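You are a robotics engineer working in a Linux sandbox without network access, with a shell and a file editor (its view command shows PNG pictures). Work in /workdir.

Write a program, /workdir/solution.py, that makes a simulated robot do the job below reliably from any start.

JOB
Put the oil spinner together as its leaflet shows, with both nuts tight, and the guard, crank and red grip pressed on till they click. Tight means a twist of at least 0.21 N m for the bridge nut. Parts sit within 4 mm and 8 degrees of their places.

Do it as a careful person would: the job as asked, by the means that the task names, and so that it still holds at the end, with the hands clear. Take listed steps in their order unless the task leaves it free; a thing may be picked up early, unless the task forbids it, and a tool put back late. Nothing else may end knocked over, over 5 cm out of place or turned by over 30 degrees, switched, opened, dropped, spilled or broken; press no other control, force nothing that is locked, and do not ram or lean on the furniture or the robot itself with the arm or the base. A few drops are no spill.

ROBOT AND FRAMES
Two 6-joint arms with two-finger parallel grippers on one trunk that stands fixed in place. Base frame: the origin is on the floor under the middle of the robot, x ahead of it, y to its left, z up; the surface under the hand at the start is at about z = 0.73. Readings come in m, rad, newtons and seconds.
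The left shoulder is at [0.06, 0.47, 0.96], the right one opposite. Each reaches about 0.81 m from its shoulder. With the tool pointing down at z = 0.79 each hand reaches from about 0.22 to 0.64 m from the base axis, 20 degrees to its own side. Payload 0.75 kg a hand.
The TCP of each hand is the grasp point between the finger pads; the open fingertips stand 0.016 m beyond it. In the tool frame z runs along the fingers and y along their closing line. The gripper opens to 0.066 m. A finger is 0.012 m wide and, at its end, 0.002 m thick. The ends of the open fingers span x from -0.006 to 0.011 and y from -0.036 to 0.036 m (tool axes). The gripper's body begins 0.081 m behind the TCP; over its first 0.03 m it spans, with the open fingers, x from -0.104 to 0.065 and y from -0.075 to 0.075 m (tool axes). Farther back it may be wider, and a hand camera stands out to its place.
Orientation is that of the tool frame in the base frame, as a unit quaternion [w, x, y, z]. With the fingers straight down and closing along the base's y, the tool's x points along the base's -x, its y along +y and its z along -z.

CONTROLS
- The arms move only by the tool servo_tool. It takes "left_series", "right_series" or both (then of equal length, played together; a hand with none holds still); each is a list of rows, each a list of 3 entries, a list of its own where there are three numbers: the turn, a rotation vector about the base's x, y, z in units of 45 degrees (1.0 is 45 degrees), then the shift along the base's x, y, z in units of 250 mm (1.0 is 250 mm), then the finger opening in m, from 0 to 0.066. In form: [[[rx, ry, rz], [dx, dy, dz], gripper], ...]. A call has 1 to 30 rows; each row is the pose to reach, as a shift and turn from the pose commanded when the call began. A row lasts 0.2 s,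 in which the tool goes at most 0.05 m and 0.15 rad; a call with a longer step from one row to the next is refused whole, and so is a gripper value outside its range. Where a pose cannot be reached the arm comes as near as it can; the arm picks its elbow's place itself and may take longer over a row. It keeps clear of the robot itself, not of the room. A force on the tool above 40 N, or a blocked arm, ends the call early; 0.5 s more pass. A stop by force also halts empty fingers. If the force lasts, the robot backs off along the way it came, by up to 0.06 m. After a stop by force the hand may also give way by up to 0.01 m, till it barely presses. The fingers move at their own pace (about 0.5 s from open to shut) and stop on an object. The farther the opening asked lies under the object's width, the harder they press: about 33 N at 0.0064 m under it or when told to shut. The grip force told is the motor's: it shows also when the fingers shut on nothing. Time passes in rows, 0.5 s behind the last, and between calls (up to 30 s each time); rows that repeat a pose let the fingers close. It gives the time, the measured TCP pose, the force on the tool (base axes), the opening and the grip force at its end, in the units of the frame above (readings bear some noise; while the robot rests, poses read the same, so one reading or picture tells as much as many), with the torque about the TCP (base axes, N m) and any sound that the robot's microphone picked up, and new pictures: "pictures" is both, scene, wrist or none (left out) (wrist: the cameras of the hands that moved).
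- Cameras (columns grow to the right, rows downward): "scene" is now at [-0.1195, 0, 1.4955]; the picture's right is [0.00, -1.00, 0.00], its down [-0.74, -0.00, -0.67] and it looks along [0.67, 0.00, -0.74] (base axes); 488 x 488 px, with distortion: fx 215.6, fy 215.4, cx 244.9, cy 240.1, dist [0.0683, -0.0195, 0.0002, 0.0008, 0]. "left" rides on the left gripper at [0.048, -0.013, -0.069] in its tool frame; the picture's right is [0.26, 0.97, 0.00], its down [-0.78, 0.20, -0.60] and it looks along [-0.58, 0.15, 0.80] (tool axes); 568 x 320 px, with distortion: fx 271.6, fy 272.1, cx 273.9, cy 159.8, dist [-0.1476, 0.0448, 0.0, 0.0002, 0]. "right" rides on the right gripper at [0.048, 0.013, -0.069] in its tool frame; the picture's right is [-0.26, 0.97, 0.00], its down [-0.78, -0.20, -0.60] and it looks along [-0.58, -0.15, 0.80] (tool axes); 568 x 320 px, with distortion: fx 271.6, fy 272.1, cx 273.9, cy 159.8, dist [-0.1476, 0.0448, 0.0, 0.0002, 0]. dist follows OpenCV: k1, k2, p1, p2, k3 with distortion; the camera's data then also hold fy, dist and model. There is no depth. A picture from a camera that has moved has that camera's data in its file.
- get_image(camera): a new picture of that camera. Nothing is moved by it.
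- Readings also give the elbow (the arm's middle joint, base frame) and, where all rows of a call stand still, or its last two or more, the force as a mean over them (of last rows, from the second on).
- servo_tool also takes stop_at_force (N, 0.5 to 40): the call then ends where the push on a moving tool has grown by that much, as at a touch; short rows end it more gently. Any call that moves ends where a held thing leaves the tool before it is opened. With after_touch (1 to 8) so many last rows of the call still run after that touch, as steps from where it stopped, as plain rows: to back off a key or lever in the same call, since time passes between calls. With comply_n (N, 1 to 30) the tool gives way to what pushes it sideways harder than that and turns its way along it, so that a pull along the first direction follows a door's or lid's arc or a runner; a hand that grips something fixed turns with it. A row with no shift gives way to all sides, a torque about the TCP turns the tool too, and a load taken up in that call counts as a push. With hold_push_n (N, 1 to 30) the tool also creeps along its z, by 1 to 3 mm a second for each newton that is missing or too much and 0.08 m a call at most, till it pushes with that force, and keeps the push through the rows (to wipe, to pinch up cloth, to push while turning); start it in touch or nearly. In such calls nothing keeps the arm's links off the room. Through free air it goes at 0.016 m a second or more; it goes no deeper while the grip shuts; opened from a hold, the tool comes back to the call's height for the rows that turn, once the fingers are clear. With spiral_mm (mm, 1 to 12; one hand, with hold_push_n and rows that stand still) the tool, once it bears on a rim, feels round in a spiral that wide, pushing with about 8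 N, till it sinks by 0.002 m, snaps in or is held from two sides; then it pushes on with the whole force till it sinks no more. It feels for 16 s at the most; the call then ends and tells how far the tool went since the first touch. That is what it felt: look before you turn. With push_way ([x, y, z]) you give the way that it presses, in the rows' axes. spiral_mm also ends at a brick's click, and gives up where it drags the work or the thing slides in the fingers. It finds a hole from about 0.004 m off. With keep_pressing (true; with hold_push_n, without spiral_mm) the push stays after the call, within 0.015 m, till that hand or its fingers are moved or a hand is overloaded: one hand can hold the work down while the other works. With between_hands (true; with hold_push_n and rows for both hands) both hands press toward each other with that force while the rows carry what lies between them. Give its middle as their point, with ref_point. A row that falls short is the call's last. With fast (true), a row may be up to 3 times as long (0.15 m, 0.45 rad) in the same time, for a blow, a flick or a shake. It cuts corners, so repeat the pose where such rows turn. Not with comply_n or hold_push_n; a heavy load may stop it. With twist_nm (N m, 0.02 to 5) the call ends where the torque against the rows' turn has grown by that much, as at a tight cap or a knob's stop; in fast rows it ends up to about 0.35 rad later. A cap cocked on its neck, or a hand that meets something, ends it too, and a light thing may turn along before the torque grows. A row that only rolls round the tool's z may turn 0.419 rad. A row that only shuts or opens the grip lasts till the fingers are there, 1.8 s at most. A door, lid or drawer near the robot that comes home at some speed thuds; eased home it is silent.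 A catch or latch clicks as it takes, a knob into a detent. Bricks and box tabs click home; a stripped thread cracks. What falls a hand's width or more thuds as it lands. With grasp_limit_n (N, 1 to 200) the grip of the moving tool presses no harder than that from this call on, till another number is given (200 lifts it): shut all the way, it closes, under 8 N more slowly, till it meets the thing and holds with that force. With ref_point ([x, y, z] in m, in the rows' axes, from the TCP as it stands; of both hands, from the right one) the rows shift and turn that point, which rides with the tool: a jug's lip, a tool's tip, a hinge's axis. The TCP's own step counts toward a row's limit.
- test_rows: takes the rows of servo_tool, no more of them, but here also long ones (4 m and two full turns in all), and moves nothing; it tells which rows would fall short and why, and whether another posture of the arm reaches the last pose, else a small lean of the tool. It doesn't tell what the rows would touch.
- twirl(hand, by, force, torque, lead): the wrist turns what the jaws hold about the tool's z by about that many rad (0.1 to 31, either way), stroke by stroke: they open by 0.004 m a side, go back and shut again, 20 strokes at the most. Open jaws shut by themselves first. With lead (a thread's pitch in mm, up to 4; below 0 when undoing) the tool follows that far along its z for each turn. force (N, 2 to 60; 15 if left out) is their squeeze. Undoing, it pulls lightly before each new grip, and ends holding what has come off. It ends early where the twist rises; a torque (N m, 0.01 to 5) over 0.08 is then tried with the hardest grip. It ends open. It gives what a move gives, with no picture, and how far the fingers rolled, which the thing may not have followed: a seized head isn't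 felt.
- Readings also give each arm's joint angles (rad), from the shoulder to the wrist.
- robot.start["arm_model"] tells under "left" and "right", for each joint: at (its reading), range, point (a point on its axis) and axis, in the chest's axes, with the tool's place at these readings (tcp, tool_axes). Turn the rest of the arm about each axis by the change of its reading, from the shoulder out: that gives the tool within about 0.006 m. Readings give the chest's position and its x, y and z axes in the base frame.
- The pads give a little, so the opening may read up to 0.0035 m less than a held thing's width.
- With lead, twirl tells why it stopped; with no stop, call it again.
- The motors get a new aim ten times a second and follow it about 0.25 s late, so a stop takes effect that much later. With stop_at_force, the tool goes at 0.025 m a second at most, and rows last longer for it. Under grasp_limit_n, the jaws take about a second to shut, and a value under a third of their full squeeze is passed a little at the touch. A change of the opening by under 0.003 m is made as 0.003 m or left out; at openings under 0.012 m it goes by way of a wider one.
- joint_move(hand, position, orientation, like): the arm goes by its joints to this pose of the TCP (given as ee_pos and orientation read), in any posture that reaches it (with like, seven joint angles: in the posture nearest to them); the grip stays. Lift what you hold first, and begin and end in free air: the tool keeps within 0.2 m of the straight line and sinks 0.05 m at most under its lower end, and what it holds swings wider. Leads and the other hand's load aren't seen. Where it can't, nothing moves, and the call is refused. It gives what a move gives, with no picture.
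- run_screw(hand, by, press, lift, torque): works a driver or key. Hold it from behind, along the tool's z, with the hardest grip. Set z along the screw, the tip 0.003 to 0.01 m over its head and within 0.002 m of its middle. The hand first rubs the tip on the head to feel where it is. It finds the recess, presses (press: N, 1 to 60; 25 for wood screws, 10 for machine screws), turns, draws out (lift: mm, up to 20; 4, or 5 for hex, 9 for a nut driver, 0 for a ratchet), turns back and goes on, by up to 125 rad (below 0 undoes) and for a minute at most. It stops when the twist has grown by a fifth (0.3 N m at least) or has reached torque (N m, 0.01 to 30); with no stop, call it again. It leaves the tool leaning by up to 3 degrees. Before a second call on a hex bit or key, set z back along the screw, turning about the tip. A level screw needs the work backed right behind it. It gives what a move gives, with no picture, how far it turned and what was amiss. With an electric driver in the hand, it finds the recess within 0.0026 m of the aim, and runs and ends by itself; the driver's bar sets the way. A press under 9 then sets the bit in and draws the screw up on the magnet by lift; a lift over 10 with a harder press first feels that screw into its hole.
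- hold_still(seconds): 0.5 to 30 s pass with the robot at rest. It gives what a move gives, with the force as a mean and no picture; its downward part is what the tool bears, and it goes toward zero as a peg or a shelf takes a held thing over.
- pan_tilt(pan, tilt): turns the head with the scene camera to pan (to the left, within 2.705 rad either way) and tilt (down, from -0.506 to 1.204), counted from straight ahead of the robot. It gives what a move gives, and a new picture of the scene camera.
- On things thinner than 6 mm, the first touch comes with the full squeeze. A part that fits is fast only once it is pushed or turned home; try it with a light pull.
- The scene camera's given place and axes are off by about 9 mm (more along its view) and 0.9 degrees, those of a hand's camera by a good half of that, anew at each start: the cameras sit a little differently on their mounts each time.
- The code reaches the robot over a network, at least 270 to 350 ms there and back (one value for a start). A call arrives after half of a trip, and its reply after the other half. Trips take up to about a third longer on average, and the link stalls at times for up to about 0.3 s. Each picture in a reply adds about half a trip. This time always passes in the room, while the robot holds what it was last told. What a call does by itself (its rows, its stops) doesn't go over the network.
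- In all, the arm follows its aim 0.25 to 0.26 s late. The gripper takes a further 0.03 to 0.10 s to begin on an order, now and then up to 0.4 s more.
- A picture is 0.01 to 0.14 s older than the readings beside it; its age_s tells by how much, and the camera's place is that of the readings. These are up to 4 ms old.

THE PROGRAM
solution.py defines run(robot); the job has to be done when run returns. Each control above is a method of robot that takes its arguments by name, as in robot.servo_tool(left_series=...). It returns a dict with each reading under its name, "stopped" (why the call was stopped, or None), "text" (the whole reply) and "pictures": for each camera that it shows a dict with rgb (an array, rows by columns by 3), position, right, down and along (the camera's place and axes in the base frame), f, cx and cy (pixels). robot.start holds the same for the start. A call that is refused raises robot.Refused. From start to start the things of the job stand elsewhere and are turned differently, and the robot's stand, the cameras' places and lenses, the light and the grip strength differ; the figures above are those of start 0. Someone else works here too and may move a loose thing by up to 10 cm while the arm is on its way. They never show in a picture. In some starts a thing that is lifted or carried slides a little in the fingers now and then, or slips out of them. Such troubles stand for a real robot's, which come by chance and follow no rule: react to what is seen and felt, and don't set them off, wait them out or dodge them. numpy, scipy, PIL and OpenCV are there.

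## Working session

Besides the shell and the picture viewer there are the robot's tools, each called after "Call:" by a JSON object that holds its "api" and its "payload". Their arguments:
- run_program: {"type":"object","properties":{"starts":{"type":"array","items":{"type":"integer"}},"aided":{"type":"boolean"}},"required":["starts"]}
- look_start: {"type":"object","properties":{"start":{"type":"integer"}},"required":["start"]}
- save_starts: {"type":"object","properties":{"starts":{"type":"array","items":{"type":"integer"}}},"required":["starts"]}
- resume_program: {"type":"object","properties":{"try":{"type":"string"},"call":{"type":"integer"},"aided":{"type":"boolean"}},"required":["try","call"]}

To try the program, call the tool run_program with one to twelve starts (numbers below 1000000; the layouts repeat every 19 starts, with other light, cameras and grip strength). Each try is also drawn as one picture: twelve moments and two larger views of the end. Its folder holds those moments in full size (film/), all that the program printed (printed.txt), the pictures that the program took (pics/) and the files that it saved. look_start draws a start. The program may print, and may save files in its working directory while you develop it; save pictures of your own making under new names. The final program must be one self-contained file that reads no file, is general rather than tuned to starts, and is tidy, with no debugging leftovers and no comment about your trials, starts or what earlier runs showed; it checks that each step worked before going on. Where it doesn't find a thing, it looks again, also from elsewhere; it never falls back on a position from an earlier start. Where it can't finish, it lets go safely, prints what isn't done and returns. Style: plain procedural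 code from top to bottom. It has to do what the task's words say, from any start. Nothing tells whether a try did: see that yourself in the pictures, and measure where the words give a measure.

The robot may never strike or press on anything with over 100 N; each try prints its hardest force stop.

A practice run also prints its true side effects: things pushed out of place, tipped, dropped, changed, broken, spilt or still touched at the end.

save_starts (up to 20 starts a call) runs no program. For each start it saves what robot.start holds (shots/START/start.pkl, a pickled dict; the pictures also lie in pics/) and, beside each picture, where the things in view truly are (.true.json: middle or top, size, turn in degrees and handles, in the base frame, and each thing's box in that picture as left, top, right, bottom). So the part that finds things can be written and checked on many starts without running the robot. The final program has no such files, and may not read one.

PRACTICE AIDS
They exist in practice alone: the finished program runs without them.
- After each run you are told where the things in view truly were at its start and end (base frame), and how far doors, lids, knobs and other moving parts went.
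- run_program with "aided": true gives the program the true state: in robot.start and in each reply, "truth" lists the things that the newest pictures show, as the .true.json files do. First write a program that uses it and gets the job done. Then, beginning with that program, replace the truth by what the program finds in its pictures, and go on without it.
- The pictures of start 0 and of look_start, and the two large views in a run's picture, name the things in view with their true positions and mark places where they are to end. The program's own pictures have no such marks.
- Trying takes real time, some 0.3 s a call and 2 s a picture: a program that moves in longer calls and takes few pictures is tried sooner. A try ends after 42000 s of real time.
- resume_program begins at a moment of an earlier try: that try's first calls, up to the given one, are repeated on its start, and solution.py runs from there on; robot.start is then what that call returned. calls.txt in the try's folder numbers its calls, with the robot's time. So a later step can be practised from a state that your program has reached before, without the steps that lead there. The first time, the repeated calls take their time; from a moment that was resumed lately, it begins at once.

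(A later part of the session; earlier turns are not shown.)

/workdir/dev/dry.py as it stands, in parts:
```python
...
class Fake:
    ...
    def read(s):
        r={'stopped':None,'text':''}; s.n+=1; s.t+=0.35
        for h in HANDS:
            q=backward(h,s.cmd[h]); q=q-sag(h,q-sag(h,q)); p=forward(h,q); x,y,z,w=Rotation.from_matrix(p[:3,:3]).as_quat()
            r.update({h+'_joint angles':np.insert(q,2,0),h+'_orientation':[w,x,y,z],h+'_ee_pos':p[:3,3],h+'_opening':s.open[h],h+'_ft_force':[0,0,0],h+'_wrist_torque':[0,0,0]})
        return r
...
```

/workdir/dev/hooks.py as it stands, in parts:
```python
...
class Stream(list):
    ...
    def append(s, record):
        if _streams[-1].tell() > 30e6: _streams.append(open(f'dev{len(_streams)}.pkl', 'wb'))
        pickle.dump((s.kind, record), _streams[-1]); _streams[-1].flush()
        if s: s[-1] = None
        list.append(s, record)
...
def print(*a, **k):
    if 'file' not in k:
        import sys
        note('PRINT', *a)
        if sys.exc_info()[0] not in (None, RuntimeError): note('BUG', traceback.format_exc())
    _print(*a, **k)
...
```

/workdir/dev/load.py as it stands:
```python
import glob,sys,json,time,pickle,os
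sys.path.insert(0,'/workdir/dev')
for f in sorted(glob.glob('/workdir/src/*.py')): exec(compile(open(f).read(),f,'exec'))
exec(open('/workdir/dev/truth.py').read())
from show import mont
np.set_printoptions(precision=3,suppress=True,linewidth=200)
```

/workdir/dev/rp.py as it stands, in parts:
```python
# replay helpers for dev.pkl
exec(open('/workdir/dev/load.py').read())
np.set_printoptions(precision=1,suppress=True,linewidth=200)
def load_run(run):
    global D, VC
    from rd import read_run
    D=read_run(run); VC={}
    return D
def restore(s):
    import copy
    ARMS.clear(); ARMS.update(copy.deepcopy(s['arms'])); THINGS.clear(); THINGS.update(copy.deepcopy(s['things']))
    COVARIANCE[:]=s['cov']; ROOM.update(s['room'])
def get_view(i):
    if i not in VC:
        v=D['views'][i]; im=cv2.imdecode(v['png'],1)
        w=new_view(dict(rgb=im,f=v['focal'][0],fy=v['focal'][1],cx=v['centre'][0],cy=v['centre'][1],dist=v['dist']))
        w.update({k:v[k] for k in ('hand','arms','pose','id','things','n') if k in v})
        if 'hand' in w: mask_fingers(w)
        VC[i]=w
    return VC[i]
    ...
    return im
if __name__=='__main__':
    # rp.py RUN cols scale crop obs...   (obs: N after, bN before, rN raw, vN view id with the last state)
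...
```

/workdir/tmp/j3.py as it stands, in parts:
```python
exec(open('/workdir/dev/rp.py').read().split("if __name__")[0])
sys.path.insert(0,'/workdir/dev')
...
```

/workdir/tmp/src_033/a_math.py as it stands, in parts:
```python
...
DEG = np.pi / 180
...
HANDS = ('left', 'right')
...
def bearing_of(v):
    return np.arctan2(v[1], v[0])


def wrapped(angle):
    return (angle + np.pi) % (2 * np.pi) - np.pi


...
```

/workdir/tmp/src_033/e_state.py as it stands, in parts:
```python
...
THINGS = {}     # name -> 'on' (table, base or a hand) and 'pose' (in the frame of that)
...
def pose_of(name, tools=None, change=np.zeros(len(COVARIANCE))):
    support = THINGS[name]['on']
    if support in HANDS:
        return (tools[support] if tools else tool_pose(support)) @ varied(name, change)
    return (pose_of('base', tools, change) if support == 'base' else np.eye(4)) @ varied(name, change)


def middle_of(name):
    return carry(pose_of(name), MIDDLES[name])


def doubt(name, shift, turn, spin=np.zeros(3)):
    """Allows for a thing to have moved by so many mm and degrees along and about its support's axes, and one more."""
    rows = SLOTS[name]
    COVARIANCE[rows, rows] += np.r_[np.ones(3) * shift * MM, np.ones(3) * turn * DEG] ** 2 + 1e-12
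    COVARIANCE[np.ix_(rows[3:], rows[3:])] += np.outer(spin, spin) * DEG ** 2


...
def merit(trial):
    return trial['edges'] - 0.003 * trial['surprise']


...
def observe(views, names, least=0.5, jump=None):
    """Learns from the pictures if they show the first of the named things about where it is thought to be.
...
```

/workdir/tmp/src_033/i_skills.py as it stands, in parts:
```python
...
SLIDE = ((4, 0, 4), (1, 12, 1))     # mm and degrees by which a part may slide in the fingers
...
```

Call:
{"api": "run_program", "payload": {"starts": [115,121,122,124,126,132,114], "aided": true}}

```text
start 115: the program ran to its end; ended at 2441 s after 1117 calls; force stops 0; side effects: none; picture: runs/033_start115/film.png
truly, at the start (base frame, m): drip cup middle [0.532, 0.461, 0.751], turned 121.0 degrees; oil pan middle [0.323, 0.298, 0.752], turned 180.0 degrees; thrust bush middle [0.471, 0.48, 0.745], turned 25.0 degrees; spin basket middle [0.328, -0.162, 0.797], turned 83.0 degrees; spinner lid middle [0.503, -0.159, 0.75], turned 31.0 degrees; bridge bar middle [0.288, 0.07, 0.744], turned -90.0 degrees; top bearing middle [0.418, 0.478, 0.748], turned 96.0 degrees; splash guard middle [0.501, 0.338, 0.771], turned 2.0 degrees; bridge nut middle [0.298, -0.255, 0.745], turned -90.0 degrees; bridge nut middle [0.27, -0.337, 0.745], turned -70.0 degrees; crank middle [0.439, -0.317, 0.752], turned -89.0 degrees; crank grip middle [0.417, -0.403, 0.741], turned -169.0 degrees; beige work board middle [0.408, 0.07, 0.738], turned -90.0 degrees; spinner base middle [0.459, 0.07, 0.827], turned -90.0 degrees; spinner leaflet middle [0.714, 0.081, 0.863], turned -92.0 degrees
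truly, at the end (base frame, m): drip cup middle [0.387, 0.07, 0.763], turned 129.0 degrees; oil pan middle [0.471, 0.07, 0.796], turned -89.0 degrees; spin basket middle [0.483, 0.07, 0.869], turned 93.0 degrees; spinner lid middle [0.483, 0.071, 0.874], turned -30.0 degrees; bridge bar middle [0.482, 0.069, 0.896], turned -90.0 degrees; top bearing middle [0.482, 0.07, 0.901], turned 77.0 degrees; splash guard middle [0.484, 0.071, 0.835], turned -44.0 degrees; bridge nut middle [0.483, -0.018, 0.909], turned -56.0 degrees; bridge nut middle [0.483, 0.158, 0.909], turned -117.0 degrees; crank middle [0.506, 0.071, 0.93], turned -88.0 degrees; crank grip middle [0.532, 0.072, 0.945], turned -30.0 degrees; bag spout middle [0.528, -0.455, 0.763], turned -90.0 degrees; spacer sleeve middle [0.583, -0.525, 0.797], turned -90.0 degrees; ring arm middle [0.503, -0.652, 0.738], turned 0.0 degrees
the spinner is put together

start 121: the program ran to its end; ended at 630 s after 254 calls; force stops 0; side effects: spinner knob on the floor; picture: runs/033_start121/film.png
truly, at the start (base frame, m): drip cup middle [0.57, 0.49, 0.751], turned 97.0 degrees; oil pan middle [0.423, 0.348, 0.752], turned 180.0 degrees; thrust bush middle [0.519, 0.504, 0.745], turned -142.0 degrees; spin basket middle [0.418, -0.085, 0.797], turned -90.0 degrees; spinner lid middle [0.603, -0.082, 0.75], turned 87.0 degrees; bridge bar middle [0.378, 0.091, 0.744], turned -91.0 degrees; top bearing middle [0.37, 0.492, 0.748], turned 110.0 degrees; splash guard middle [0.593, 0.345, 0.771], turned -90.0 degrees; bridge nut middle [0.423, -0.202, 0.745], turned 93.0 degrees; bridge nut middle [0.411, -0.318, 0.742], turned 74.0 degrees; crank middle [0.502, -0.263, 0.752],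 turned 140.0 degrees; crank grip middle [0.634, -0.274, 0.749], turned -90.0 degrees; beige work board middle [0.508, 0.12, 0.738], turned -90.0 degrees; spinner base middle [0.559, 0.12, 0.827], turned -90.0 degrees
truly, at the end (base frame, m): drip cup middle [0.57, 0.49, 0.751], turned 97.0 degrees; oil pan middle [0.423, 0.348, 0.752], turned -180.0 degrees; thrust bush middle [0.519, 0.504, 0.745], turned -142.0 degrees; spin basket middle [0.418, -0.085, 0.797], turned -90.0 degrees; spinner lid middle [0.603, -0.082, 0.75], turned 87.0 degrees; bridge bar middle [0.378, 0.091, 0.744], turned -91.0 degrees; top bearing middle [0.37, 0.492, 0.748], turned 110.0 degrees; splash guard middle [0.593, 0.345, 0.771], turned -90.0 degrees; bridge nut middle [0.423, -0.202, 0.745], turned 93.0 degrees; bridge nut middle [0.411, -0.318, 0.742], turned 74.0 degrees; crank middle [0.502, -0.263, 0.752], turned 140.0 degrees; bag spout middle [0.628, -0.405, 0.763], turned -90.0 degrees; spacer sleeve middle [0.683, -0.475, 0.797], turned -90.0 degrees; ring arm middle [0.603, -0.602, 0.738], turned 0.0 degrees
base: forced for the test; looking again
grip: the right arm stopped short: out of reach; looking again
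grip: no hand has room to handle the grip; looking again
grip: no hand has room to handle the grip; looking again
grip: no hand has room to handle the grip; looking again
grip: the right arm stopped short: out of reach; looking again
grip: the right arm stopped short: out of reach; looking again
grip: the right arm stopped short: out of reach; looking again
grip: no hand has room to handle the grip; looking again
grip: no hand has room to handle the grip; looking again
grip: the right arm stopped short: out of reach; looking again
grip: no hand has room to handle the grip; looking again
grip: no hand has room to handle the grip; looking again
grip: no hand has room to handle the grip; looking again
grip: the right arm stopped short: out of reach; looking again
grip: no hand has room to handle the grip; looking again
grip: the right arm stopped short: out of reach; looking again
grip: no hand has room to handle the grip; looking again
grip: the right arm stopped short: out of reach; looking again
grip: no hand has room to handle the grip; looking again
grip: the right arm stopped short: out of reach; looking again
grip: no hand has room to handle the grip; looking again
grip: the right arm stopped short: out of reach; looking again
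giving up: the right arm stopped short: out of reach
while leaving off: the grip is not to be seen
not done: cup, pan, bush, basket, guard, lid, bridge, right nut, left nut, bearing, crank, grip

start 122: the program ran to its end; ended at 3192 s after 1464 calls; force stops 0; side effects: none; picture: runs/033_start122/film.png
truly, at the start (base frame, m): drip cup middle [0.367, 0.411, 0.751], turned -46.0 degrees; oil pan middle [0.423, 0.248, 0.752], turned 180.0 degrees; thrust bush middle [0.656, 0.448, 0.745], turned 140.0 degrees; spin basket middle [0.418, -0.185, 0.797], turned -90.0 degrees; spinner lid middle [0.597, -0.231, 0.75], turned -2.0 degrees; bridge bar middle [0.388, 0.02, 0.744], turned -90.0 degrees; top bearing middle [0.549, 0.371, 0.748], turned -54.0 degrees; splash guard middle [0.593, 0.245, 0.771], turned -90.0 degrees; bridge nut middle [0.51, -0.34, 0.745], turned -48.0 degrees; bridge nut middle [0.574, -0.383, 0.745], turned -129.0 degrees; crank middle [0.439, -0.327, 0.752], turned 179.0 degrees; crank grip middle [0.751, -0.393, 0.741], turned -10.0 degrees; beige work board middle [0.508, 0.02, 0.738], turned -90.0 degrees; spinner base middle [0.559, 0.02, 0.827], turned -90.0 degrees
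truly, at the end (base frame, m): drip cup middle [0.485, 0.019, 0.763], turned 12.0 degrees; oil pan middle [0.569, 0.016, 0.796], turned -92.0 degrees; spin basket middle [0.581, 0.015, 0.869], turned -171.0 degrees; spinner lid middle [0.582, 0.015, 0.874], turned -34.0 degrees; bridge bar middle [0.581, 0.014, 0.896], turned -93.0 degrees; top bearing middle [0.581, 0.014, 0.901], turned -36.0 degrees; splash guard middle [0.582, 0.015, 0.835], turned -161.0 degrees; bridge nut middle [0.578, -0.073, 0.909], turned -102.0 degrees; bridge nut middle [0.585, 0.103, 0.909], turned -103.0 degrees; crank middle [0.604, 0.013, 0.93], turned -93.0 degrees; crank grip middle [0.63, 0.012, 0.945], turned -124.0 degrees
base: forced for the test; looking again
base: forced for the test; looking again
left nut: the left nut is not where it was; looking again
the spinner is put together

start 124: the program ran to its end; ended at 2663 s after 1224 calls; force stops 0; side effects: none; picture: runs/033_start124/film.png
truly, at the start (base frame, m): drip cup middle [0.459, 0.447, 0.751], turned 85.0 degrees; oil pan middle [0.423, 0.248, 0.752], turned 180.0 degrees; thrust bush middle [0.659, 0.355, 0.745], turned 136.0 degrees; spin basket middle [0.42, -0.212, 0.797], turned 10.0 degrees; spinner lid middle [0.594, -0.222, 0.75], turned -67.0 degrees; bridge bar middle [0.404, 0.027, 0.744], turned -91.0 degrees; top bearing middle [0.373, 0.373, 0.748], turned 47.0 degrees; splash guard middle [0.593, 0.245, 0.771], turned -90.0 degrees; bridge nut middle [0.398, -0.305, 0.745], turned -90.0 degrees; bridge nut middle [0.408, -0.389, 0.745], turned 76.0 degrees; crank middle [0.517, -0.355, 0.752], turned -59.0 degrees; crank grip middle [0.623, -0.408, 0.748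], turned 93.0 degrees; beige work board middle [0.508, 0.02, 0.738], turned -90.0 degrees; spinner base middle [0.559, 0.02, 0.827], turned -90.0 degrees
truly, at the end (base frame, m): drip cup middle [0.487, 0.019, 0.763], turned -5.0 degrees; oil pan middle [0.57, 0.018, 0.796], turned -90.0 degrees; spin basket middle [0.583, 0.019, 0.869], turned -90.0 degrees; spinner lid middle [0.583, 0.018, 0.874], turned -107.0 degrees; bridge bar middle [0.582, 0.018, 0.896], turned -90.0 degrees; top bearing middle [0.582, 0.019, 0.901], turned 169.0 degrees; splash guard middle [0.583, 0.018, 0.835], turned -161.0 degrees; bridge nut middle [0.583, 0.107, 0.909], turned -145.0 degrees; bridge nut middle [0.583, -0.069, 0.909], turned -9.0 degrees; crank middle [0.606, 0.019, 0.93], turned -89.0 degrees; crank grip middle [0.632, 0.02, 0.945], turned -168.0 degrees
the spinner is put together

start 126: the program ran to its end; ended at 3142 s after 1406 calls; force stops 0; side effects: none; picture: runs/033_start126/film.png
truly, at the start (base frame, m): drip cup middle [0.614, 0.414, 0.751], turned 95.0 degrees; oil pan middle [0.423, 0.248, 0.752], turned 180.0 degrees; thrust bush middle [0.614, 0.36, 0.745], turned 167.0 degrees; spin basket middle [0.418, -0.185, 0.797], turned -90.0 degrees; spinner lid middle [0.593, -0.195, 0.75], turned -90.0 degrees; bridge bar middle [0.358, 0.01, 0.744], turned -94.0 degrees; top bearing middle [0.426, 0.462, 0.743], turned -10.0 degrees; splash guard middle [0.593, 0.245, 0.771], turned -90.0 degrees; bridge nut middle [0.473, -0.287, 0.745], turned 100.0 degrees; bridge nut middle [0.478, -0.404, 0.745], turned 6.0 degrees; crank middle [0.501, -0.34, 0.752], turned -90.0 degrees; crank grip middle [0.639, -0.403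, 0.749], turned -72.0 degrees; beige work board middle [0.508, 0.02, 0.738], turned -90.0 degrees; spinner base middle [0.559, 0.02, 0.827], turned -90.0 degrees
truly, at the end (base frame, m): drip cup middle [0.486, 0.019, 0.763], turned 104.0 degrees; oil pan middle [0.57, 0.018, 0.796], turned -90.0 degrees; spin basket middle [0.583, 0.017, 0.869], turned -168.0 degrees; spinner lid middle [0.582, 0.018, 0.874], turned -122.0 degrees; bridge bar middle [0.582, 0.017, 0.896], turned -91.0 degrees; top bearing middle [0.582, 0.017, 0.901], turned 177.0 degrees; splash guard middle [0.583, 0.018, 0.835], turned -164.0 degrees; bridge nut middle [0.584, 0.106, 0.909], turned 154.0 degrees; bridge nut middle [0.581, -0.07, 0.909], turned 98.0 degrees; crank middle [0.606, 0.017, 0.93], turned -91.0 degrees; crank grip middle [0.632, 0.016, 0.945], turned 166.0 degrees; bag spout middle [0.628, -0.505, 0.763], turned -90.0 degrees
base: forced for the test; looking again
base: forced for the test; looking again
crank: the right arm stopped short: stopped in row 6 (right hand): the held thing left the tool; the commanded pose is now the measured one; looking again
the spinner is put together

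start 132: the program ran to its end; ended at 3302 s after 1532 calls; force stops 0; side effects: none; picture: runs/033_start132/film.png
truly, at the start (base frame, m): drip cup middle [0.459, 0.407, 0.749], turned -13.0 degrees; oil pan middle [0.423, 0.198, 0.752], turned 180.0 degrees; thrust bush middle [0.574, 0.3, 0.745], turned -33.0 degrees; spin basket middle [0.418, -0.235, 0.797], turned -90.0 degrees; spinner lid middle [0.576, -0.267, 0.75], turned 166.0 degrees; bridge bar middle [0.388, -0.03, 0.744], turned -90.0 degrees; top bearing middle [0.599, 0.445, 0.74], turned 26.0 degrees; splash guard middle [0.593, 0.195, 0.771], turned -90.0 degrees; bridge nut middle [0.428, -0.327, 0.745], turned 158.0 degrees; crank middle [0.54, -0.385, 0.752], turned -95.0 degrees; crank grip middle [0.656, -0.411, 0.749], turned 142.0 degrees; beige work board middle [0.508, -0.03, 0.738], turned -90.0 degrees; spinner base middle [0.558, -0.03, 0.827], turned -90.0 degrees
truly, at the end (base frame, m): drip cup middle [0.484, -0.029, 0.763], turned -130.0 degrees; oil pan middle [0.569, -0.03, 0.796], turned -91.0 degrees; spin basket middle [0.582, -0.03, 0.869], turned -154.0 degrees; spinner lid middle [0.581, -0.03, 0.874], turned 125.0 degrees; bridge bar middle [0.581, -0.031, 0.896], turned -90.0 degrees; top bearing middle [0.581, -0.03, 0.901], turned 1.0 degrees; splash guard middle [0.582, -0.03, 0.835], turned -161.0 degrees; bridge nut middle [0.582, 0.058, 0.909], turned -131.0 degrees; bridge nut middle [0.581, -0.118, 0.909], turned -167.0 degrees; crank middle [0.605, -0.031, 0.93], turned -92.0 degrees; crank grip middle [0.631, -0.032, 0.945], turned 73.0 degrees
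base: forced for the test; looking again
bearing: the bearing did not stay where it was put; looking again
crank: the crank did not come along; looking again
crank: the crank did not stay where it was put; looking again
the spinner is put together

start 114: the program ran to its end; ended at 2563 s after 1155 calls; force stops 0; side effects: none; picture: runs/033_start114/film.png
truly, at the start (base frame, m): drip cup middle [0.434, 0.447, 0.751], turned 114.0 degrees; oil pan middle [0.273, 0.248, 0.752], turned 180.0 degrees; thrust bush middle [0.32, 0.446, 0.745], turned 177.0 degrees; spin basket middle [0.239, -0.172, 0.797], turned -167.0 degrees; spinner lid middle [0.443, -0.195, 0.75], turned -90.0 degrees; bridge bar middle [0.238, 0.02, 0.744], turned -90.0 degrees; top bearing middle [0.497, 0.422, 0.748], turned -14.0 degrees; splash guard middle [0.438, 0.265, 0.771], turned 81.0 degrees; bridge nut middle [0.248, -0.305, 0.745], turned -90.0 degrees; bridge nut middle [0.299, -0.417, 0.742], turned -20.0 degrees; crank middle [0.317, -0.289, 0.752], turned 147.0 degrees; crank grip middle [0.517, -0.345, 0.749], turned 26.0 degrees; spinner base middle [0.409, 0.02, 0.827], turned -90.0 degrees; beige work board middle [0.358, 0.02, 0.738], turned -90.0 degrees; spinner leaflet middle [0.662, 0.054, 0.863], turned -91.0 degrees
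truly, at the end (base frame, m): drip cup middle [0.336, 0.02, 0.763], turned 119.0 degrees; oil pan middle [0.42, 0.023, 0.796], turned -90.0 degrees; spin basket middle [0.433, 0.023, 0.869], turned 132.0 degrees; spinner lid middle [0.434, 0.024, 0.874], turned -133.0 degrees; bridge bar middle [0.433, 0.023, 0.896], turned 92.0 degrees; top bearing middle [0.433, 0.023, 0.901], turned -44.0 degrees; splash guard middle [0.433, 0.023, 0.835], turned 34.0 degrees; bridge nut middle [0.435, -0.065, 0.909], turned -18.0 degrees; bridge nut middle [0.431, 0.111, 0.909], turned 124.0 degrees; crank middle [0.456, 0.023, 0.93], turned -90.0 degrees; crank grip middle [0.482, 0.023, 0.945], turned 27.0 degrees; bag spout middle [0.478, -0.505, 0.763], turned -90.0 degrees; spacer sleeve middle [0.533, -0.575, 0.797], turned -90.0 degrees; ring arm middle [0.453, -0.703, 0.738], turned 0.0 degrees
base: forced for the test; looking again
base: forced for the test; looking again
bridge: the right arm stopped short: stopped in row 6 (right hand): the held thing left the tool; the commanded pose is now the measured one; looking again
the spinner is put together
```

```bash
cd /workdir && cp -r src tmp/src_033 && sed -n '/install grip/,$p' runs/033_start121/log.txt | cut -c1-260 | head -70
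```

```text
[119] mark0 >> install grip
[119] PLAN grip right spot  | strain 1.2 az 4 slant 10 at [615.3 -273.8 748.8] | strain 1.0 az 90 slant 10 at [425.3 -13.1 748.0] 20.6s
[119] mark1 >> take grip
[121] obs68 r ok grip:0.81 x2=0 0.2s grip@table [ 631.7 -272.6  750.3] tilt 85.0 | err [-2.3  1.4  1.3] T85 Y0
[124] obs69 r ok grip:0.82 x2=0 0.3s grip@table [ 631.8 -272.6  750.2] tilt 84.9 | err [-2.2  1.4  1.2] T85 Y0
[128] obs70 r ok grip:0.66 x2=2 0.4s grip@table [ 632.2 -272.8  749.9] tilt 84.5 | err [-1.8  1.2  0.9] T85 Y0
[139] obs71 r ok grip:0.83 x2=2 0.3s grip@right [ 631.2 -273.6  780.5] tilt 82.5 | err [-2.8  1.4  1.5] T85 Y0
[139] mark2 >> put_down grip
[141] obs72 r ok grip:0.76 JUMP x2=4 0.5s grip@right [427.1   3.4 775.3] tilt 75.7 | err [-1.9  0.4 -0.7] T87 Y89
[144] ODD {'right hand out of reach, approached as far as the arm can': 'row 1 (row 1: joint 2 at its end (1 is at the shoulder); short by 0.008 m and 0.017 rad)'}
[144] PRINT grip: the right arm stopped short: out of reach; looking again
[144] mark3 >> recover grip
[146] PRINT grip: no hand has room to handle the grip; looking again
[146] mark4 >> recover grip
[148] PRINT grip: no hand has room to handle the grip; looking again
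[148] mark5 >> recover grip
[150] PRINT grip: no hand has room to handle the grip; looking again
[150] mark6 >> recover grip
[152] ODD {'right hand out of reach, approached as far as the arm can': 'row 4 (row 4: the arm is stretched; short by 0.006 m and 0.0 rad)'}
[152] PRINT grip: the right arm stopped short: out of reach; looking again
[152] mark7 >> recover grip
[154] ODD {'right hand out of reach, approached as far as the arm can': 'row 3 (row 3: the arm is stretched; short by 0.006 m and 0.017 rad)'}
[154] PRINT grip: the right arm stopped short: out of reach; looking again
[154] mark8 >> recover grip
[156] ODD {'right hand out of reach, approached as far as the arm can': 'row 3 (row 3: the arm is stretched; short by 0.02 m and 0.035 rad)'}
[156] PRINT grip: the right arm stopped short: out of reach; looking again
[156] mark9 >> recover grip
[158] PRINT grip: no hand has room to handle the grip; looking again
[158] mark10 >> recover grip
[160] PRINT grip: no hand has room to handle the grip; looking again
[160] mark11 >> recover grip
[162] ODD {'right hand out of reach, approached as far as the arm can': 'row 1 (row 1: the arm is stretched; short by 0.035 m and 0.105 rad)'}
[162] PRINT grip: the right arm stopped short: out of reach; looking again
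[162] mark12 >> recover grip
[164] PRINT grip: no hand has room to handle the grip; looking again
[164] mark13 >> recover grip
[166] PRINT grip: no hand has room to handle the grip; looking again
[166] mark14 >> recover grip
[168] PRINT grip: no hand has room to handle the grip; looking again
[168] mark15 >> recover grip
[170] ODD {'right hand out of reach, approached as far as the arm can': 'row 2 (row 2: the arm is stretched; short by 0.006 m and 0.017 rad)'}
[170] PRINT grip: the right arm stopped short: out of reach; looking again
[170] mark16 >> recover grip
[172] PRINT grip: no hand has room to handle the grip; looking again
[172] mark17 >> recover grip
[174] ODD {'right hand out of reach, approached as far as the arm can': 'row 1 (row 1: the arm is stretched; short by 0.024 m and 0.087 rad)'}
[174] PRINT grip: the right arm stopped short: out of reach; looking again
[174] mark18 >> recover grip
[176] PRINT grip: no hand has room to handle the grip; looking again
[176] mark19 >> recover grip
[178] ODD {'right hand out of reach, approached as far as the arm can': 'row 4 (row 4: the arm is stretched; short by 0.004 m and 0.0 rad)'}
[178] PRINT grip: the right arm stopped short: out of reach; looking again
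[178] mark20 >> recover grip
[180] PRINT grip: no hand has room to handle the grip; looking again
[180] mark21 >> recover grip
[182] ODD {'right hand out of reach, approached as far as the arm can': 'row 11 (row 11: the arm is stretched; short by 0.003 m and 0.0 rad)'}
[182] PRINT grip: the right arm stopped short: out of reach; looking again
[182] mark22 >> recover grip
[184] PRINT grip: no hand has room to handle the grip; looking again
[184] mark23 >> recover grip
[186] ODD {'right hand out of reach, approached as far as the arm can': 'row 6 (row 6: the arm is stretched; short by 0.005 m and 0.0 rad)'}
[186] PRINT grip: the right arm stopped short: out of reach; looking again
[186] PRINT giving up: the right arm stopped short: out of reach
[188] ODD {'heard': 'thud, thud, thud, thud'}
[193] mark24 >> recover grip
[198] obs73 lr ok base:0.84 x2=2 0.9s base@table [555.6 123.2 828.8] tilt 0.0 yaw 0.2 | err [-3.4  3.2  1.8] T0 Y0
[204] obs74 spot grip 0.1s
[222] obs75 spot grip 0.3s
[238] obs76 spot grip 0.3s
[254] obs77 spot grip 0.3s
```

```bash
cd /workdir && cut -c1-170 runs/033_start121/trace.txt | head -70
```

```text
[119] >> install grip
[119] >> take grip
[122] r SET_GRIP moved [0.1 0.3 -0.2] open 38.0 F [-11.2 -4.9 0.9] T [ 12. -16.  -2.] lag [ 1 11 -5  1  0  0]
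[125] r glide want [0.8 -0.4 -12.5] miss [0.9 0.4 5.2] 0.6d z=47.4 F [2.5 2.3 3.2] 
[126] r glide want [-0.1 -0.8 -17.8] miss [-1.8 -1.2 -3.0] 0.6d z=26.6 F [-15.0 -4.7 1.4] 
[127] r glide want [2.6 0.8 -9.5] miss [-0.9 -0.4 0.4] 0.5d z=17.5 F [-14.4 -4.8 2.5] 
[129] r settle want [1.4 0.0 -4.8] miss [0.1 -1.0 0.0] 0.5d z=12.8 F [1.3 0.6 3.1] 
[130] r settle want [-0.1 1.0 -0.0] miss [-1.0 0.0 0.1] 0.5d z=12.9 F [-1.6 -0.5 -1.4] 
[131] r settle want [1.0 -0.0 -0.1] miss [-1.4 -0.1 -3.5] 0.3d z=9.3 F [16.7 5.1 -3.7] 
[132] r settle want [1.4 0.1 3.5] miss [-0.5 0.3 -2.4] 0.2d z=10.4 F [9.6 3.9 -3.6] 
[133] r settle want [0.5 -0.3 2.4] miss [-1.9 -0.4 -4.1] 0.3d z=8.7 F [17.5 6.0 -4.0] 
[134] r settle want [1.9 0.4 4.1] miss [1.0 0.9 3.3] 0.3d z=16.1 F [-4.9 -1.6 -1.7] 
[135] r settle want [-1.0 -0.9 -3.3] miss [-0.5 0.1 -2.1] 0.2d z=10.7 F [7.4 2.2 -0.5] 
[136] r SET_GRIP moved [0.1 -0.4 0.0] open 22.2 F [3.2 1.2 0.2] T [ 3. -2. -2.] lag [ 1  3  3 -3  4  1]
[137] r glide want [0.0 0.0 15.0] miss [-2.5 -1.0 -6.5] 0.9d z=18.8 F [1.8 0.2 -6.1] 
[138] r glide want [2.5 1.0 21.5] miss [0.1 -0.4 0.2] 0.1d z=40.5 F [8.2 3.3 -3.7] 
[139] >> put_down grip
[142] r glide want [-1.2 -0.3 -7.6] miss [-0.6 -0.5 2.2] 0.5d z=27.7 F [-9.7 -14.3 1.0] 
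[143] r glide want [-0.6 0.4 -9.8] miss [7.8 11.4 63.7] 6.1d z=81.7 F [-5.6 -9.6 1.6] 
[144] ODD {'right hand out of reach, approached as far as the arm can': 'row 1 (row 1: joint 2 at its end (1 i
[144] >> recover grip
[145] r glide want [0.0 0.0 15.0] miss [-3.7 -5.3 -14.4] 1.8d z=68.9 F [8.0 11.1 -3.9] 
[146] r glide want [3.7 5.3 29.4] miss [-2.8 -3.6 -5.1] 0.6d z=93.3 F [6.5 9.0 -2.7] 
[146] >> recover grip
[147] r glide want [0.0 0.0 15.0] miss [-2.6 -3.0 -5.2] 0.5d z=103.1 F [0.4 -0.1 -3.9] 
[148] r glide want [2.6 3.0 20.2] miss [-2.3 -3.6 2.7] 0.6d z=126.0 F [2.4 4.1 -2.7] 
[148] >> recover grip
[149] r glide want [0.0 0.0 15.0] miss [-1.6 -2.2 -3.4] 0.1d z=137.6 F [-0.2 0.2 -4.4] 
[150] r glide want [1.6 2.2 18.4] miss [-2.8 -2.4 4.0] 0.6d z=160.0 F [1.1 1.9 -3.5] 
[150] >> recover grip
[151] r glide want [0.0 0.0 15.0] miss [-11.1 -15.2 -26.3] 5.9d z=148.7 F [-1.9 -2.9 -3.1] 
[152] ODD {'right hand out of reach, approached as far as the arm can': 'row 4 (row 4: the arm is stretched; s
[152] >> recover grip
[153] r glide want [0.0 0.0 15.0] miss [-11.5 -15.7 -21.4] 5.0d z=162.1 F [-1.5 -2.4 -4.3] 
[154] ODD {'right hand out of reach, approached as far as the arm can': 'row 3 (row 3: the arm is stretched; s
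[154] >> recover grip
[155] r glide want [0.0 0.0 15.0] miss [-11.6 -17.2 -43.3] 7.5d z=163.6 F [0.7 2.3 -4.3] 
[156] ODD {'right hand out of reach, approached as far as the arm can': 'row 3 (row 3: the arm is stretched; s
[156] >> recover grip
[157] r glide want [0.0 0.0 15.0] miss [-5.3 -6.9 -18.7] 2.7d z=186.7 F [2.4 2.7 -3.1] 
[158] r glide want [5.3 6.9 33.7] miss [-3.7 -4.7 4.1] 1.4d z=224.4 F [0.4 1.4 -3.7] 
[158] >> recover grip
[159] r glide want [0.0 0.0 15.0] miss [-9.0 -11.6 -11.9] 3.6d z=227.5 F [-3.3 -5.9 -1.0] 
[160] r glide want [9.0 11.6 26.9] miss [-1.0 -2.9 -2.0] 2.2d z=252.3 F [1.5 1.6 -3.9] 
[160] >> recover grip
[161] r glide want [0.0 0.0 15.0] miss [-7.6 -10.5 -22.8] 4.2d z=244.6 F [7.5 9.6 1.5] 
[162] ODD {'right hand out of reach, approached as far as the arm can': 'row 1 (row 1: the arm is stretched; s
[162] >> recover grip
[163] r glide want [0.0 0.0 15.0] miss [-4.6 -5.8 4.2] 0.3d z=264.2 F [2.2 3.1 -2.2] 
[164] r glide want [4.6 5.8 10.8] miss [-8.0 -9.4 4.8] 0.8d z=279.8 F [-3.5 -4.9 -2.9] 
[164] >> recover grip
[165] r glide want [0.0 0.0 15.0] miss [-4.8 -6.2 -13.9] 1.1d z=280.9 F [10.9 14.2 4.7] 
[166] r glide want [4.8 6.2 28.9] miss [-6.2 -8.4 -5.1] 0.4d z=304.7 F [1.1 2.5 -3.1] 
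[166] >> recover grip
[167] r glide want [0.0 0.0 15.0] miss [-8.5 -11.0 -21.8] 4.9d z=297.9 F [2.2 2.9 0.6] 
[168] r glide want [8.5 11.0 36.8] miss [-3.6 -5.5 3.4] 3.8d z=338.2 F [-0.1 1.9 -4.3] 
[168] >> recover grip
[169] r glide want [0.0 0.0 15.0] miss [-8.3 -10.5 -23.0] 5.0d z=330.2 F [2.4 2.5 1.2] 
[170] ODD {'right hand out of reach, approached as far as the arm can': 'row 2 (row 2: the arm is stretched; s
[170] >> recover grip
[171] r glide want [0.0 0.0 15.0] miss [-7.8 -10.9 -14.5] 3.2d z=341.2 F [-1.5 -2.7 -3.9] 
[172] r glide want [7.8 10.9 29.5] miss [-6.3 -6.4 5.4] 4.2d z=376.2 F [0.6 0.8 -3.1] 
[172] >> recover grip
[173] r glide want [0.0 0.0 15.0] miss [-7.3 -10.8 -29.7] 6.3d z=361.5 F [4.6 5.1 1.5] 
[174] ODD {'right hand out of reach, approached as far as the arm can': 'row 1 (row 1: the arm is stretched; s
[174] >> recover grip
[175] r glide want [0.0 0.0 15.0] miss [-5.5 -7.8 -30.5] 5.2d z=353.3 F [8.2 12.0 5.0] 
[176] r glide want [5.5 7.8 45.5] miss [-6.5 -9.4 2.1] 3.7d z=401.0 F [1.4 2.7 -1.8] 
[176] >> recover grip
[177] r glide want [0.0 0.0 15.0] miss [-5.5 -8.6 -22.7] 4.2d z=393.2 F [-0.7 -0.8 -3.5] 
```

```bash
cd /workdir && for s in 115 122 124 126 132 114; do echo "== $s"; grep -a "ODD\|PRINT\|FAIL\|BUG\|real \|JUMP\|spot base" runs/033_start$s/log.txt | grep -av "'heard': 'snap'" | cut -c1-185; done
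```

```text
== 115
[3] obs0 spot base 9.2s 0.67[472.  70.] 0.52[496.  78.] 0.49[524.  70.] 0.44[548.  78.]
[453] obs121 lr ok guard:0.79 JUMP x2=2 1.4s guard@base [483.8  70.2 834.7] tilt 0.2 | err [-0.2  0.2 -0.3] T0 Y46
[1117] PRINT the spinner is put together
[1117] real 4433s from 23:05:56 cpu 248s mem 490
== 122
[3] obs0 spot base 8.9s 0.60[556.  22.] 0.51[580.  30.] 0.48[604.  22.] 0.46[532.  30.]
[23] PRINT base: forced for the test; looking again
[29] obs7 spot base 3.7s 0.62[552.  22.] 0.52[576.  30.] 0.50[600.  22.] 0.47[464.  22.]
[49] PRINT base: forced for the test; looking again
[55] obs14 spot base 6.0s 0.61[560.  22.] 0.52[584.  30.] 0.49[612.  22.] 0.45[636.  30.]
[567] obs144 lr ok guard:0.81 JUMP x2=2 1.5s guard@base [584.3  22.7 835. ] tilt 0.1 | err [1.3 2.7 0. ] T0 Y-69
[1043] obs204 r FAIL left nut:0.10 x2=0 0.3s left nut@table [ 579.7 -379.9  745.5] tilt 0.0 | err [-31.3 -75.9   0.5] T0 Y-37
[1043] PRINT left nut: the left nut is not where it was; looking again
[1464] PRINT the spinner is put together
[1464] real 6847s from 23:05:56 cpu 276s mem 459
== 124
[3] obs0 spot base 8.8s 0.63[560.  10.] 0.50[588.  10.] 0.48[616.  10.] 0.46[536.   2.]
[438] obs120 lr ok guard:0.79 JUMP x2=3 1.5s guard@base [582.5  15.7 834.8] tilt 0.1 | err [-0.5 -3.3 -0.2] T0 Y-71
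[447] obs122 r ok lid:0.75 JUMP x2=4 0.3s lid@table [ 592.6 -226.7  749.7] tilt 0.1 | err [-1.4 -4.7 -0.3] T0 Y23
[1132] obs220 lr ok crank:0.78 JUMP x2=5 2.7s crank@right [605.7  17.9 961.7] tilt 0.5 yaw 2.2 | err [-0.3 -5.1 -0.3] T0 Y4
[1224] PRINT the spinner is put together
[1224] real 5393s from 23:05:56 cpu 240s mem 457
== 126
[3] obs0 spot base 5.7s 0.58[552.  14.] 0.49[576.  22.] 0.47[600.  14.] 0.45[528.  22.]
[23] PRINT base: forced for the test; looking again
[29] obs7 spot base 5.1s 0.56[548.  14.] 0.49[576.  14.] 0.47[600.  22.] 0.46[524.  22.]
[49] PRINT base: forced for the test; looking again
[55] obs14 spot base 6.7s 0.56[556.  14.] 0.47[580.  22.] 0.45[604.  14.] 0.43[564. -10.]
[409] obs121 lr ok basket:0.72 JUMP x2=5 1.9s basket@right [586.9  18.  913.8] tilt 0.6 | err [ 2.9 -1.   0.8] T1 Y-77
[562] obs138 lr ok guard:0.83 JUMP x2=2 1.6s guard@base [585.4  18.5 834.9] tilt 0.3 | err [ 2.4 -1.5 -0.1] T0 Y-74
[1281] ODD {'stopped': 'stopped in row 6 (right hand): the held thing left the tool; the commanded pose is now the measured one', 'stopped in row 6 (right hand)': 'the held thing le
[1281] PRINT crank: the right arm stopped short: stopped in row 6 (right hand): the held thing left the tool; the commanded pose is now the measured one; looking again
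[1406] PRINT the spinner is put together
[1406] real 6625s from 23:06:08 cpu 270s mem 461
== 132
[3] obs0 spot base 5.0s 0.60[544. -14.] 0.51[572. -14.] 0.50[520.  -6.] 0.48[596.  -6.]
[23] PRINT base: forced for the test; looking again
[29] obs7 spot base 5.1s 0.57[536. -14.] 0.51[564. -14.] 0.48[512.  -6.] 0.47[588.  -6.]
[279] obs98 lr ok pan:0.76 JUMP x2=4 1.3s pan@left [570.9 -28.9 816.5] tilt 2.2 yaw 0.4 | err [-0.1  1.1 -0.5] T2 Y1
[524] obs131 lr ok guard:0.73 JUMP x2=3 1.7s guard@base [582.2 -28.9 834.8] tilt 0.1 | err [-0.8  2.1 -0.2] T0 Y-71
[1263] obs225 l FAIL bearing:0.43 x2=47 0.2s bearing@table [399.   -2.  762.2] tilt 100.0 | err [ 4.  -8.  11.2] T63 Y-92
[1263] PRINT bearing: the bearing did not stay where it was put; looking again
[1387] obs245 r FAIL crank:0.35 x2=8 0.3s crank@right [ 539.2 -383.5  782.2] tilt 0.3 yaw -4.8 | err [-3.8 -7.5 -0.8] T0 Y11
[1387] PRINT crank: the crank did not come along; looking again
[1391] obs246 r FAIL crank:0.23 x2=12 0.3s crank@right [ 588.2 -220.1  772.9] tilt 0.0 yaw 29.7 | err [ 2.2 -8.1 -1.1] T0 Y46
[1402] obs247 r FAIL crank:0.55 x2=16 0.3s crank@table [ 588.8 -221.3  752. ] tilt 0.0 yaw 29.7 | err [ 1.8 -8.3  0. ] T0 Y46
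[1402] PRINT crank: the crank did not stay where it was put; looking again
[1440] obs257 lr ok crank:0.77 JUMP x2=10 2.8s crank@right [605.8 -27.7 958.8] tilt 0.8 yaw 2.4 | err [ 0.8  0.3 -0.2] T2 Y3
[1532] PRINT the spinner is put together
[1532] real 7287s from 23:06:08 cpu 313s mem 496
== 114
[3] obs0 spot base 5.1s 0.63[416.  18.] 0.52[440.  26.] 0.47[464.  18.] 0.43[488.  26.]
[23] PRINT base: forced for the test; looking again
[29] obs7 spot base 5.1s 0.61[420.  22.] 0.49[444.  30.] 0.49[468.  22.] 0.44[492.  30.]
[49] PRINT base: forced for the test; looking again
[55] obs14 spot base 6.6s 0.63[416.  14.] 0.49[464.  14.] 0.49[440.  22.] 0.44[488.  22.]
[489] obs134 lr ok guard:0.79 JUMP x2=3 1.3s guard@base [433.   14.6 834.3] tilt 0.1 | err [ 0.  -5.4 -0.7] T0 Y123
[514] obs139 lr ok lid:0.84 JUMP x2=4 2.2s lid@right [429.6  15.2 949. ] tilt 0.3 | err [-1.4 -5.8 -1. ] T0 Y-44
[588] ODD {'stopped': 'stopped in row 6 (right hand): the held thing left the tool; the commanded pose is now the measured one', 'stopped in row 6 (right hand)': 'the held thing le
[588] PRINT bridge: the right arm stopped short: stopped in row 6 (right hand): the held thing left the tool; the commanded pose is now the measured one; looking again
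[1155] PRINT the spinner is put together
[1155] real 4282s from 23:06:08 cpu 267s mem 461
```

```bash
cd /workdir && export OMP_NUM_THREADS=1 && grep -a "crank@" runs/033_start132/log.txt | cut -c1-170 | head -12; for s in 115 122 124 126 114; do grep -a "crank@[lr]" runs/033_start$s/log.txt | head -1| cut -c1-170;  grep -a "pan@[lr]" runs/033_start$s/log.txt | head -1| cut -c1-170; done; python dev/rp.py 33_132 2 1.1 0 244 b245 b246 247
```

```text
[109] obs53 recognise 0.72 1.3s crank@table [ 539.9 -385.   752. ] tilt 0.0 yaw -4.9 | err [-0.1  0.  -0. ] T0 Y-5
[109] obs54 r ok crank:0.79 x2=0 0.1s crank@table [ 539.8 -384.9  752. ] tilt 0.0 yaw -4.7 | err [-0.2  0.1 -0. ] T0 Y-5
[109] obs55 r ok crank:0.75 x2=0 0.1s crank@table [ 539.8 -385.   752. ] tilt 0.1 yaw -4.7 | err [-0.2  0.  -0. ] T0 Y-5
[1375] obs242 r ok crank:0.72 x2=0 0.2s crank@table [ 539.6 -384.2  751.9] tilt 0.1 yaw -5.0 | err [-0.4  0.8 -0.1] T0 Y-5
[1378] obs243 r ok crank:0.73 x2=0 0.2s crank@table [ 539.5 -384.2  751.9] tilt 0.1 yaw -5.0 | err [-0.5  0.8 -0.1] T0 Y-5
[1382] obs244 r ok crank:0.81 x2=4 0.1s crank@table [ 539.6 -384.4  751.8] tilt 0.2 yaw -5.0 | err [-0.4  0.6 -0.2] T0 Y-5
[1387] obs245 r FAIL crank:0.35 x2=8 0.3s crank@right [ 539.2 -383.5  782.2] tilt 0.3 yaw -4.8 | err [-3.8 -7.5 -0.8] T0 Y11
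[1391] obs246 r FAIL crank:0.23 x2=12 0.3s crank@right [ 588.2 -220.1  772.9] tilt 0.0 yaw 29.7 | err [ 2.2 -8.1 -1.1] T0 Y46
[1402] obs247 r FAIL crank:0.55 x2=16 0.3s crank@table [ 588.8 -221.3  752. ] tilt 0.0 yaw 29.7 | err [ 1.8 -8.3  0. ] T0 Y46
[1417] obs250 recognise 0.68 0.7s crank@table [ 586.6 -211.8  752. ] tilt 0.0 yaw 45.9 | err [-0.4  1.2  0. ] T0 Y46
[1417] obs251 r ok crank:0.79 x2=0 0.1s crank@table [ 586.5 -211.9  752. ] tilt 0.0 yaw 46.3 | err [-0.5  1.1 -0. ] T0 Y46
[1417] obs252 r ok crank:0.77 x2=1 0.1s crank@table [ 586.5 -212.   751.9] tilt 0.1 yaw 46.0 | err [-0.5  1.  -0.1] T0 Y46
[1025] obs207 r ok crank:0.81 x2=15 0.3s crank@right [ 445.2 -311.5  785.4] tilt 1.5 yaw 6.2 | err [3.2 0.5 1.4] T1 Y7
[204] obs81 l ok pan:0.73 STAY x2=0 0.5s pan@left [324.1 298.8 781.3] tilt 0.4 yaw -90.6 | err [-0.9  1.8 -0.7] T0 Y-90
[1367] obs255 r ok crank:0.78 x2=3 0.3s crank@right [ 445.1 -323.6  781.6] tilt 1.5 yaw -93.1 | err [1.1 3.4 0.6] T1 Y-85
[299] obs102 l ok pan:0.76 STAY x2=0 0.4s pan@left [422.7 252.1 780. ] tilt 0.2 yaw -89.2 | err [ 0.7  3.1 -0. ] T0 Y-90
[1127] obs219 r ok crank:0.78 STAY x2=0 0.3s crank@right [ 515.2 -360.1  781.2] tilt 0.1 yaw 31.4 | err [-0.8 -6.1  0.2] T0 Y36
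[191] obs80 l ok pan:0.73 STAY x2=0 0.5s pan@left [424.2 245.7 780.6] tilt 0.3 yaw -91.4 | err [ 1.2 -2.3 -0.4] T0 Y-90
[1315] obs246 r ok crank:0.77 STAY x2=2 0.3s crank@right [ 503.4 -332.   783.4] tilt 0.3 yaw 5.7 | err [ 2.4 -8.   1.4] T1 Y17
[278] obs96 l ok pan:0.76 STAY x2=0 0.3s pan@left [428.  247.8 779.7] tilt 0.1 yaw -91.4 | err [ 5.  -0.2 -0.3] T0 Y-90
[1057] obs218 r ok crank:0.77 x2=17 0.3s crank@right [ 316.3 -296.5  782.4] tilt 0.4 yaw -117.9 | err [-3.7 -4.5 -0.6] T2 Y-116
[252] obs94 l ok pan:0.81 STAY x2=0 0.4s pan@left [276.  245.  782.7] tilt 0.2 yaw -90.5 | err [ 2.  -3.  -0.3] T0 Y-90
```

View /workdir/tmp/v.png

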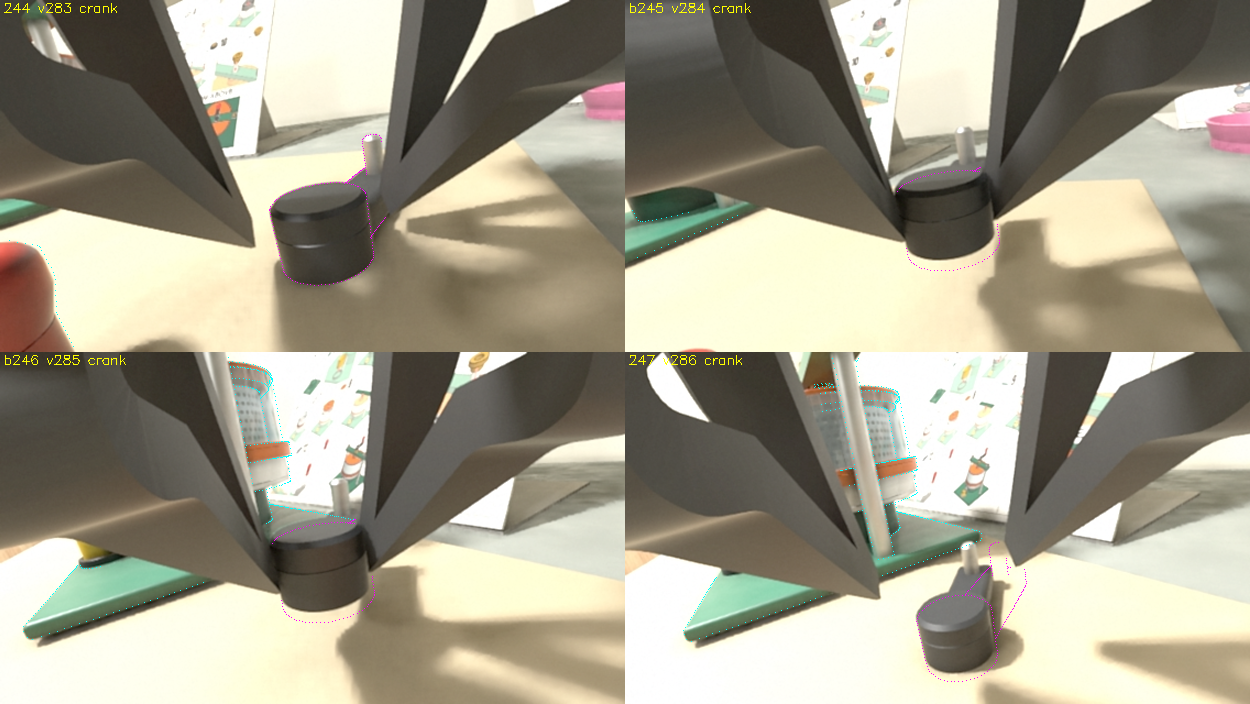

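```bash
cd /workdir && cat > tmp/j4.py <<'P'
exec(open('/workdir/dev/rp.py').read().split("if __name__")[0])
sys.path.insert(0,'/workdir/dev')
import glob,re,os
for d in sorted(glob.glob('/workdir/runs/03[23]_*')):
    run=os.path.basename(d).replace('start',''); load_run(run); prev=None
    for k,o in enumerate(D['obs']):
        on=o['before']['things'].get('crank',{}).get('on')
        if o['f']=='observe' and o['names']==['crank'] and on in HANDS and prev=='table':
            out=[]
            for sh,sp in ((0,0),(1.5,8),(2.5,12)):
                VC.clear(); restore(o['before']); views=[get_view(i) for i in o['views']]
                doubt('crank',(sh,0,sh),0,THINGS['crank']['pose'][:3,2]*sp)
                _a=adopt; got=[]
                def adopt(t): got.append(merit(t)); _a(t)
                ok=observe(views,['crank'],0.42,SLIDE); adopt=_a; p=pose_of('crank')
                t=[t for t in views[0]['things'] if t['name']=='crank'][0]
                out.append(f"{got[0] if got else 0:.2f} yaw err {wrapped(bearing_of(p[:3,0])-(t['yaw']+90)*DEG)/DEG:5.1f} tilt {np.arccos(p[2,2])/DEG:.1f} dz {(middle_of('crank')[2]-t['centre'][2])*1000:4.1f}")
            print(run,k,' | '.join(out),'T',t['tilt'],flush=True)
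        prev=on
P
OMP_NUM_THREADS=1 timeout 550 python tmp/j4.py
```

```text
032_101 218 0.73 yaw err -11.1 tilt 0.7 dz  1.2 | 0.80 yaw err  -8.8 tilt 0.3 dz  1.0 | 0.77 yaw err -10.6 tilt 0.4 dz  1.0 T 0
032_108 247 0.75 yaw err  -8.4 tilt 0.2 dz  1.0 | 0.77 yaw err  -8.4 tilt 0.1 dz  1.0 | 0.78 yaw err  -8.5 tilt 0.1 dz  1.0 T 0
032_110 220 0.63 yaw err  -1.8 tilt 1.4 dz  1.0 | 0.76 yaw err  -1.2 tilt 0.5 dz  0.8 | 0.75 yaw err  -1.2 tilt 0.6 dz  0.6 T 1
032_113 262 0.83 yaw err -11.9 tilt 1.8 dz  0.6 | 0.73 yaw err -12.0 tilt 1.0 dz  0.5 | 0.77 yaw err -12.5 tilt 0.8 dz  0.6 T 2
032_97 239 0.87 yaw err  -0.5 tilt 0.7 dz -0.4 | 0.87 yaw err  -0.5 tilt 0.9 dz -0.4 | 0.88 yaw err  -0.5 tilt 0.9 dz -0.4 T 0
032_97 245 0.79 yaw err  -6.5 tilt 0.4 dz  0.8 | 0.83 yaw err  -6.6 tilt 0.3 dz  1.0 | 0.82 yaw err  -9.4 tilt 0.1 dz  0.9 T 1
032_98 211 0.84 yaw err -13.8 tilt 0.5 dz -0.5 | 0.78 yaw err -13.0 tilt 0.3 dz -0.3 | 0.82 yaw err  -0.4 tilt 0.2 dz -0.7 T 1
032_99 201 0.80 yaw err  -0.5 tilt 0.9 dz -0.1 | 0.80 yaw err  -0.5 tilt 0.9 dz -0.2 | 0.80 yaw err  -0.5 tilt 0.9 dz -0.2 T 0
033_114 218 0.72 yaw err  -1.9 tilt 0.4 dz -0.6 | 0.78 yaw err  -1.5 tilt 0.8 dz -0.8 | 0.78 yaw err  -1.5 tilt 0.8 dz -0.9 T 2
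033_115 207 0.77 yaw err  -0.8 tilt 1.5 dz  1.4 | 0.85 yaw err  -0.2 tilt 0.2 dz  0.8 | 0.85 yaw err  -0.1 tilt 0.0 dz  0.6 T 1
033_122 255 0.78 yaw err  -8.1 tilt 1.5 dz  0.6 | 0.82 yaw err   0.9 tilt 1.4 dz  0.5 | 0.82 yaw err   0.9 tilt 1.4 dz  0.4 T 1
033_124 219 0.78 yaw err  -4.6 tilt 0.1 dz  0.2 | 0.79 yaw err  -4.6 tilt 0.2 dz  0.1 | 0.79 yaw err  -4.6 tilt 0.2 dz  0.1 T 0
033_126 246 0.76 yaw err -11.3 tilt 0.3 dz  1.4 | 0.80 yaw err  -9.1 tilt 0.5 dz  1.3 | 0.81 yaw err  -9.2 tilt 0.6 dz  1.3 T 1
033_132 245 0.00 yaw err -15.8 tilt 0.3 dz -0.8 | 0.00 yaw err -15.8 tilt 0.3 dz -0.8 | 0.00 yaw err -15.8 tilt 0.3 dz -0.8 T 0
033_132 256 0.75 yaw err   0.1 tilt 1.1 dz -0.9 | 0.75 yaw err   0.1 tilt 1.1 dz -1.0 | 0.78 yaw err   0.1 tilt 1.1 dz -1.1 T 0
```

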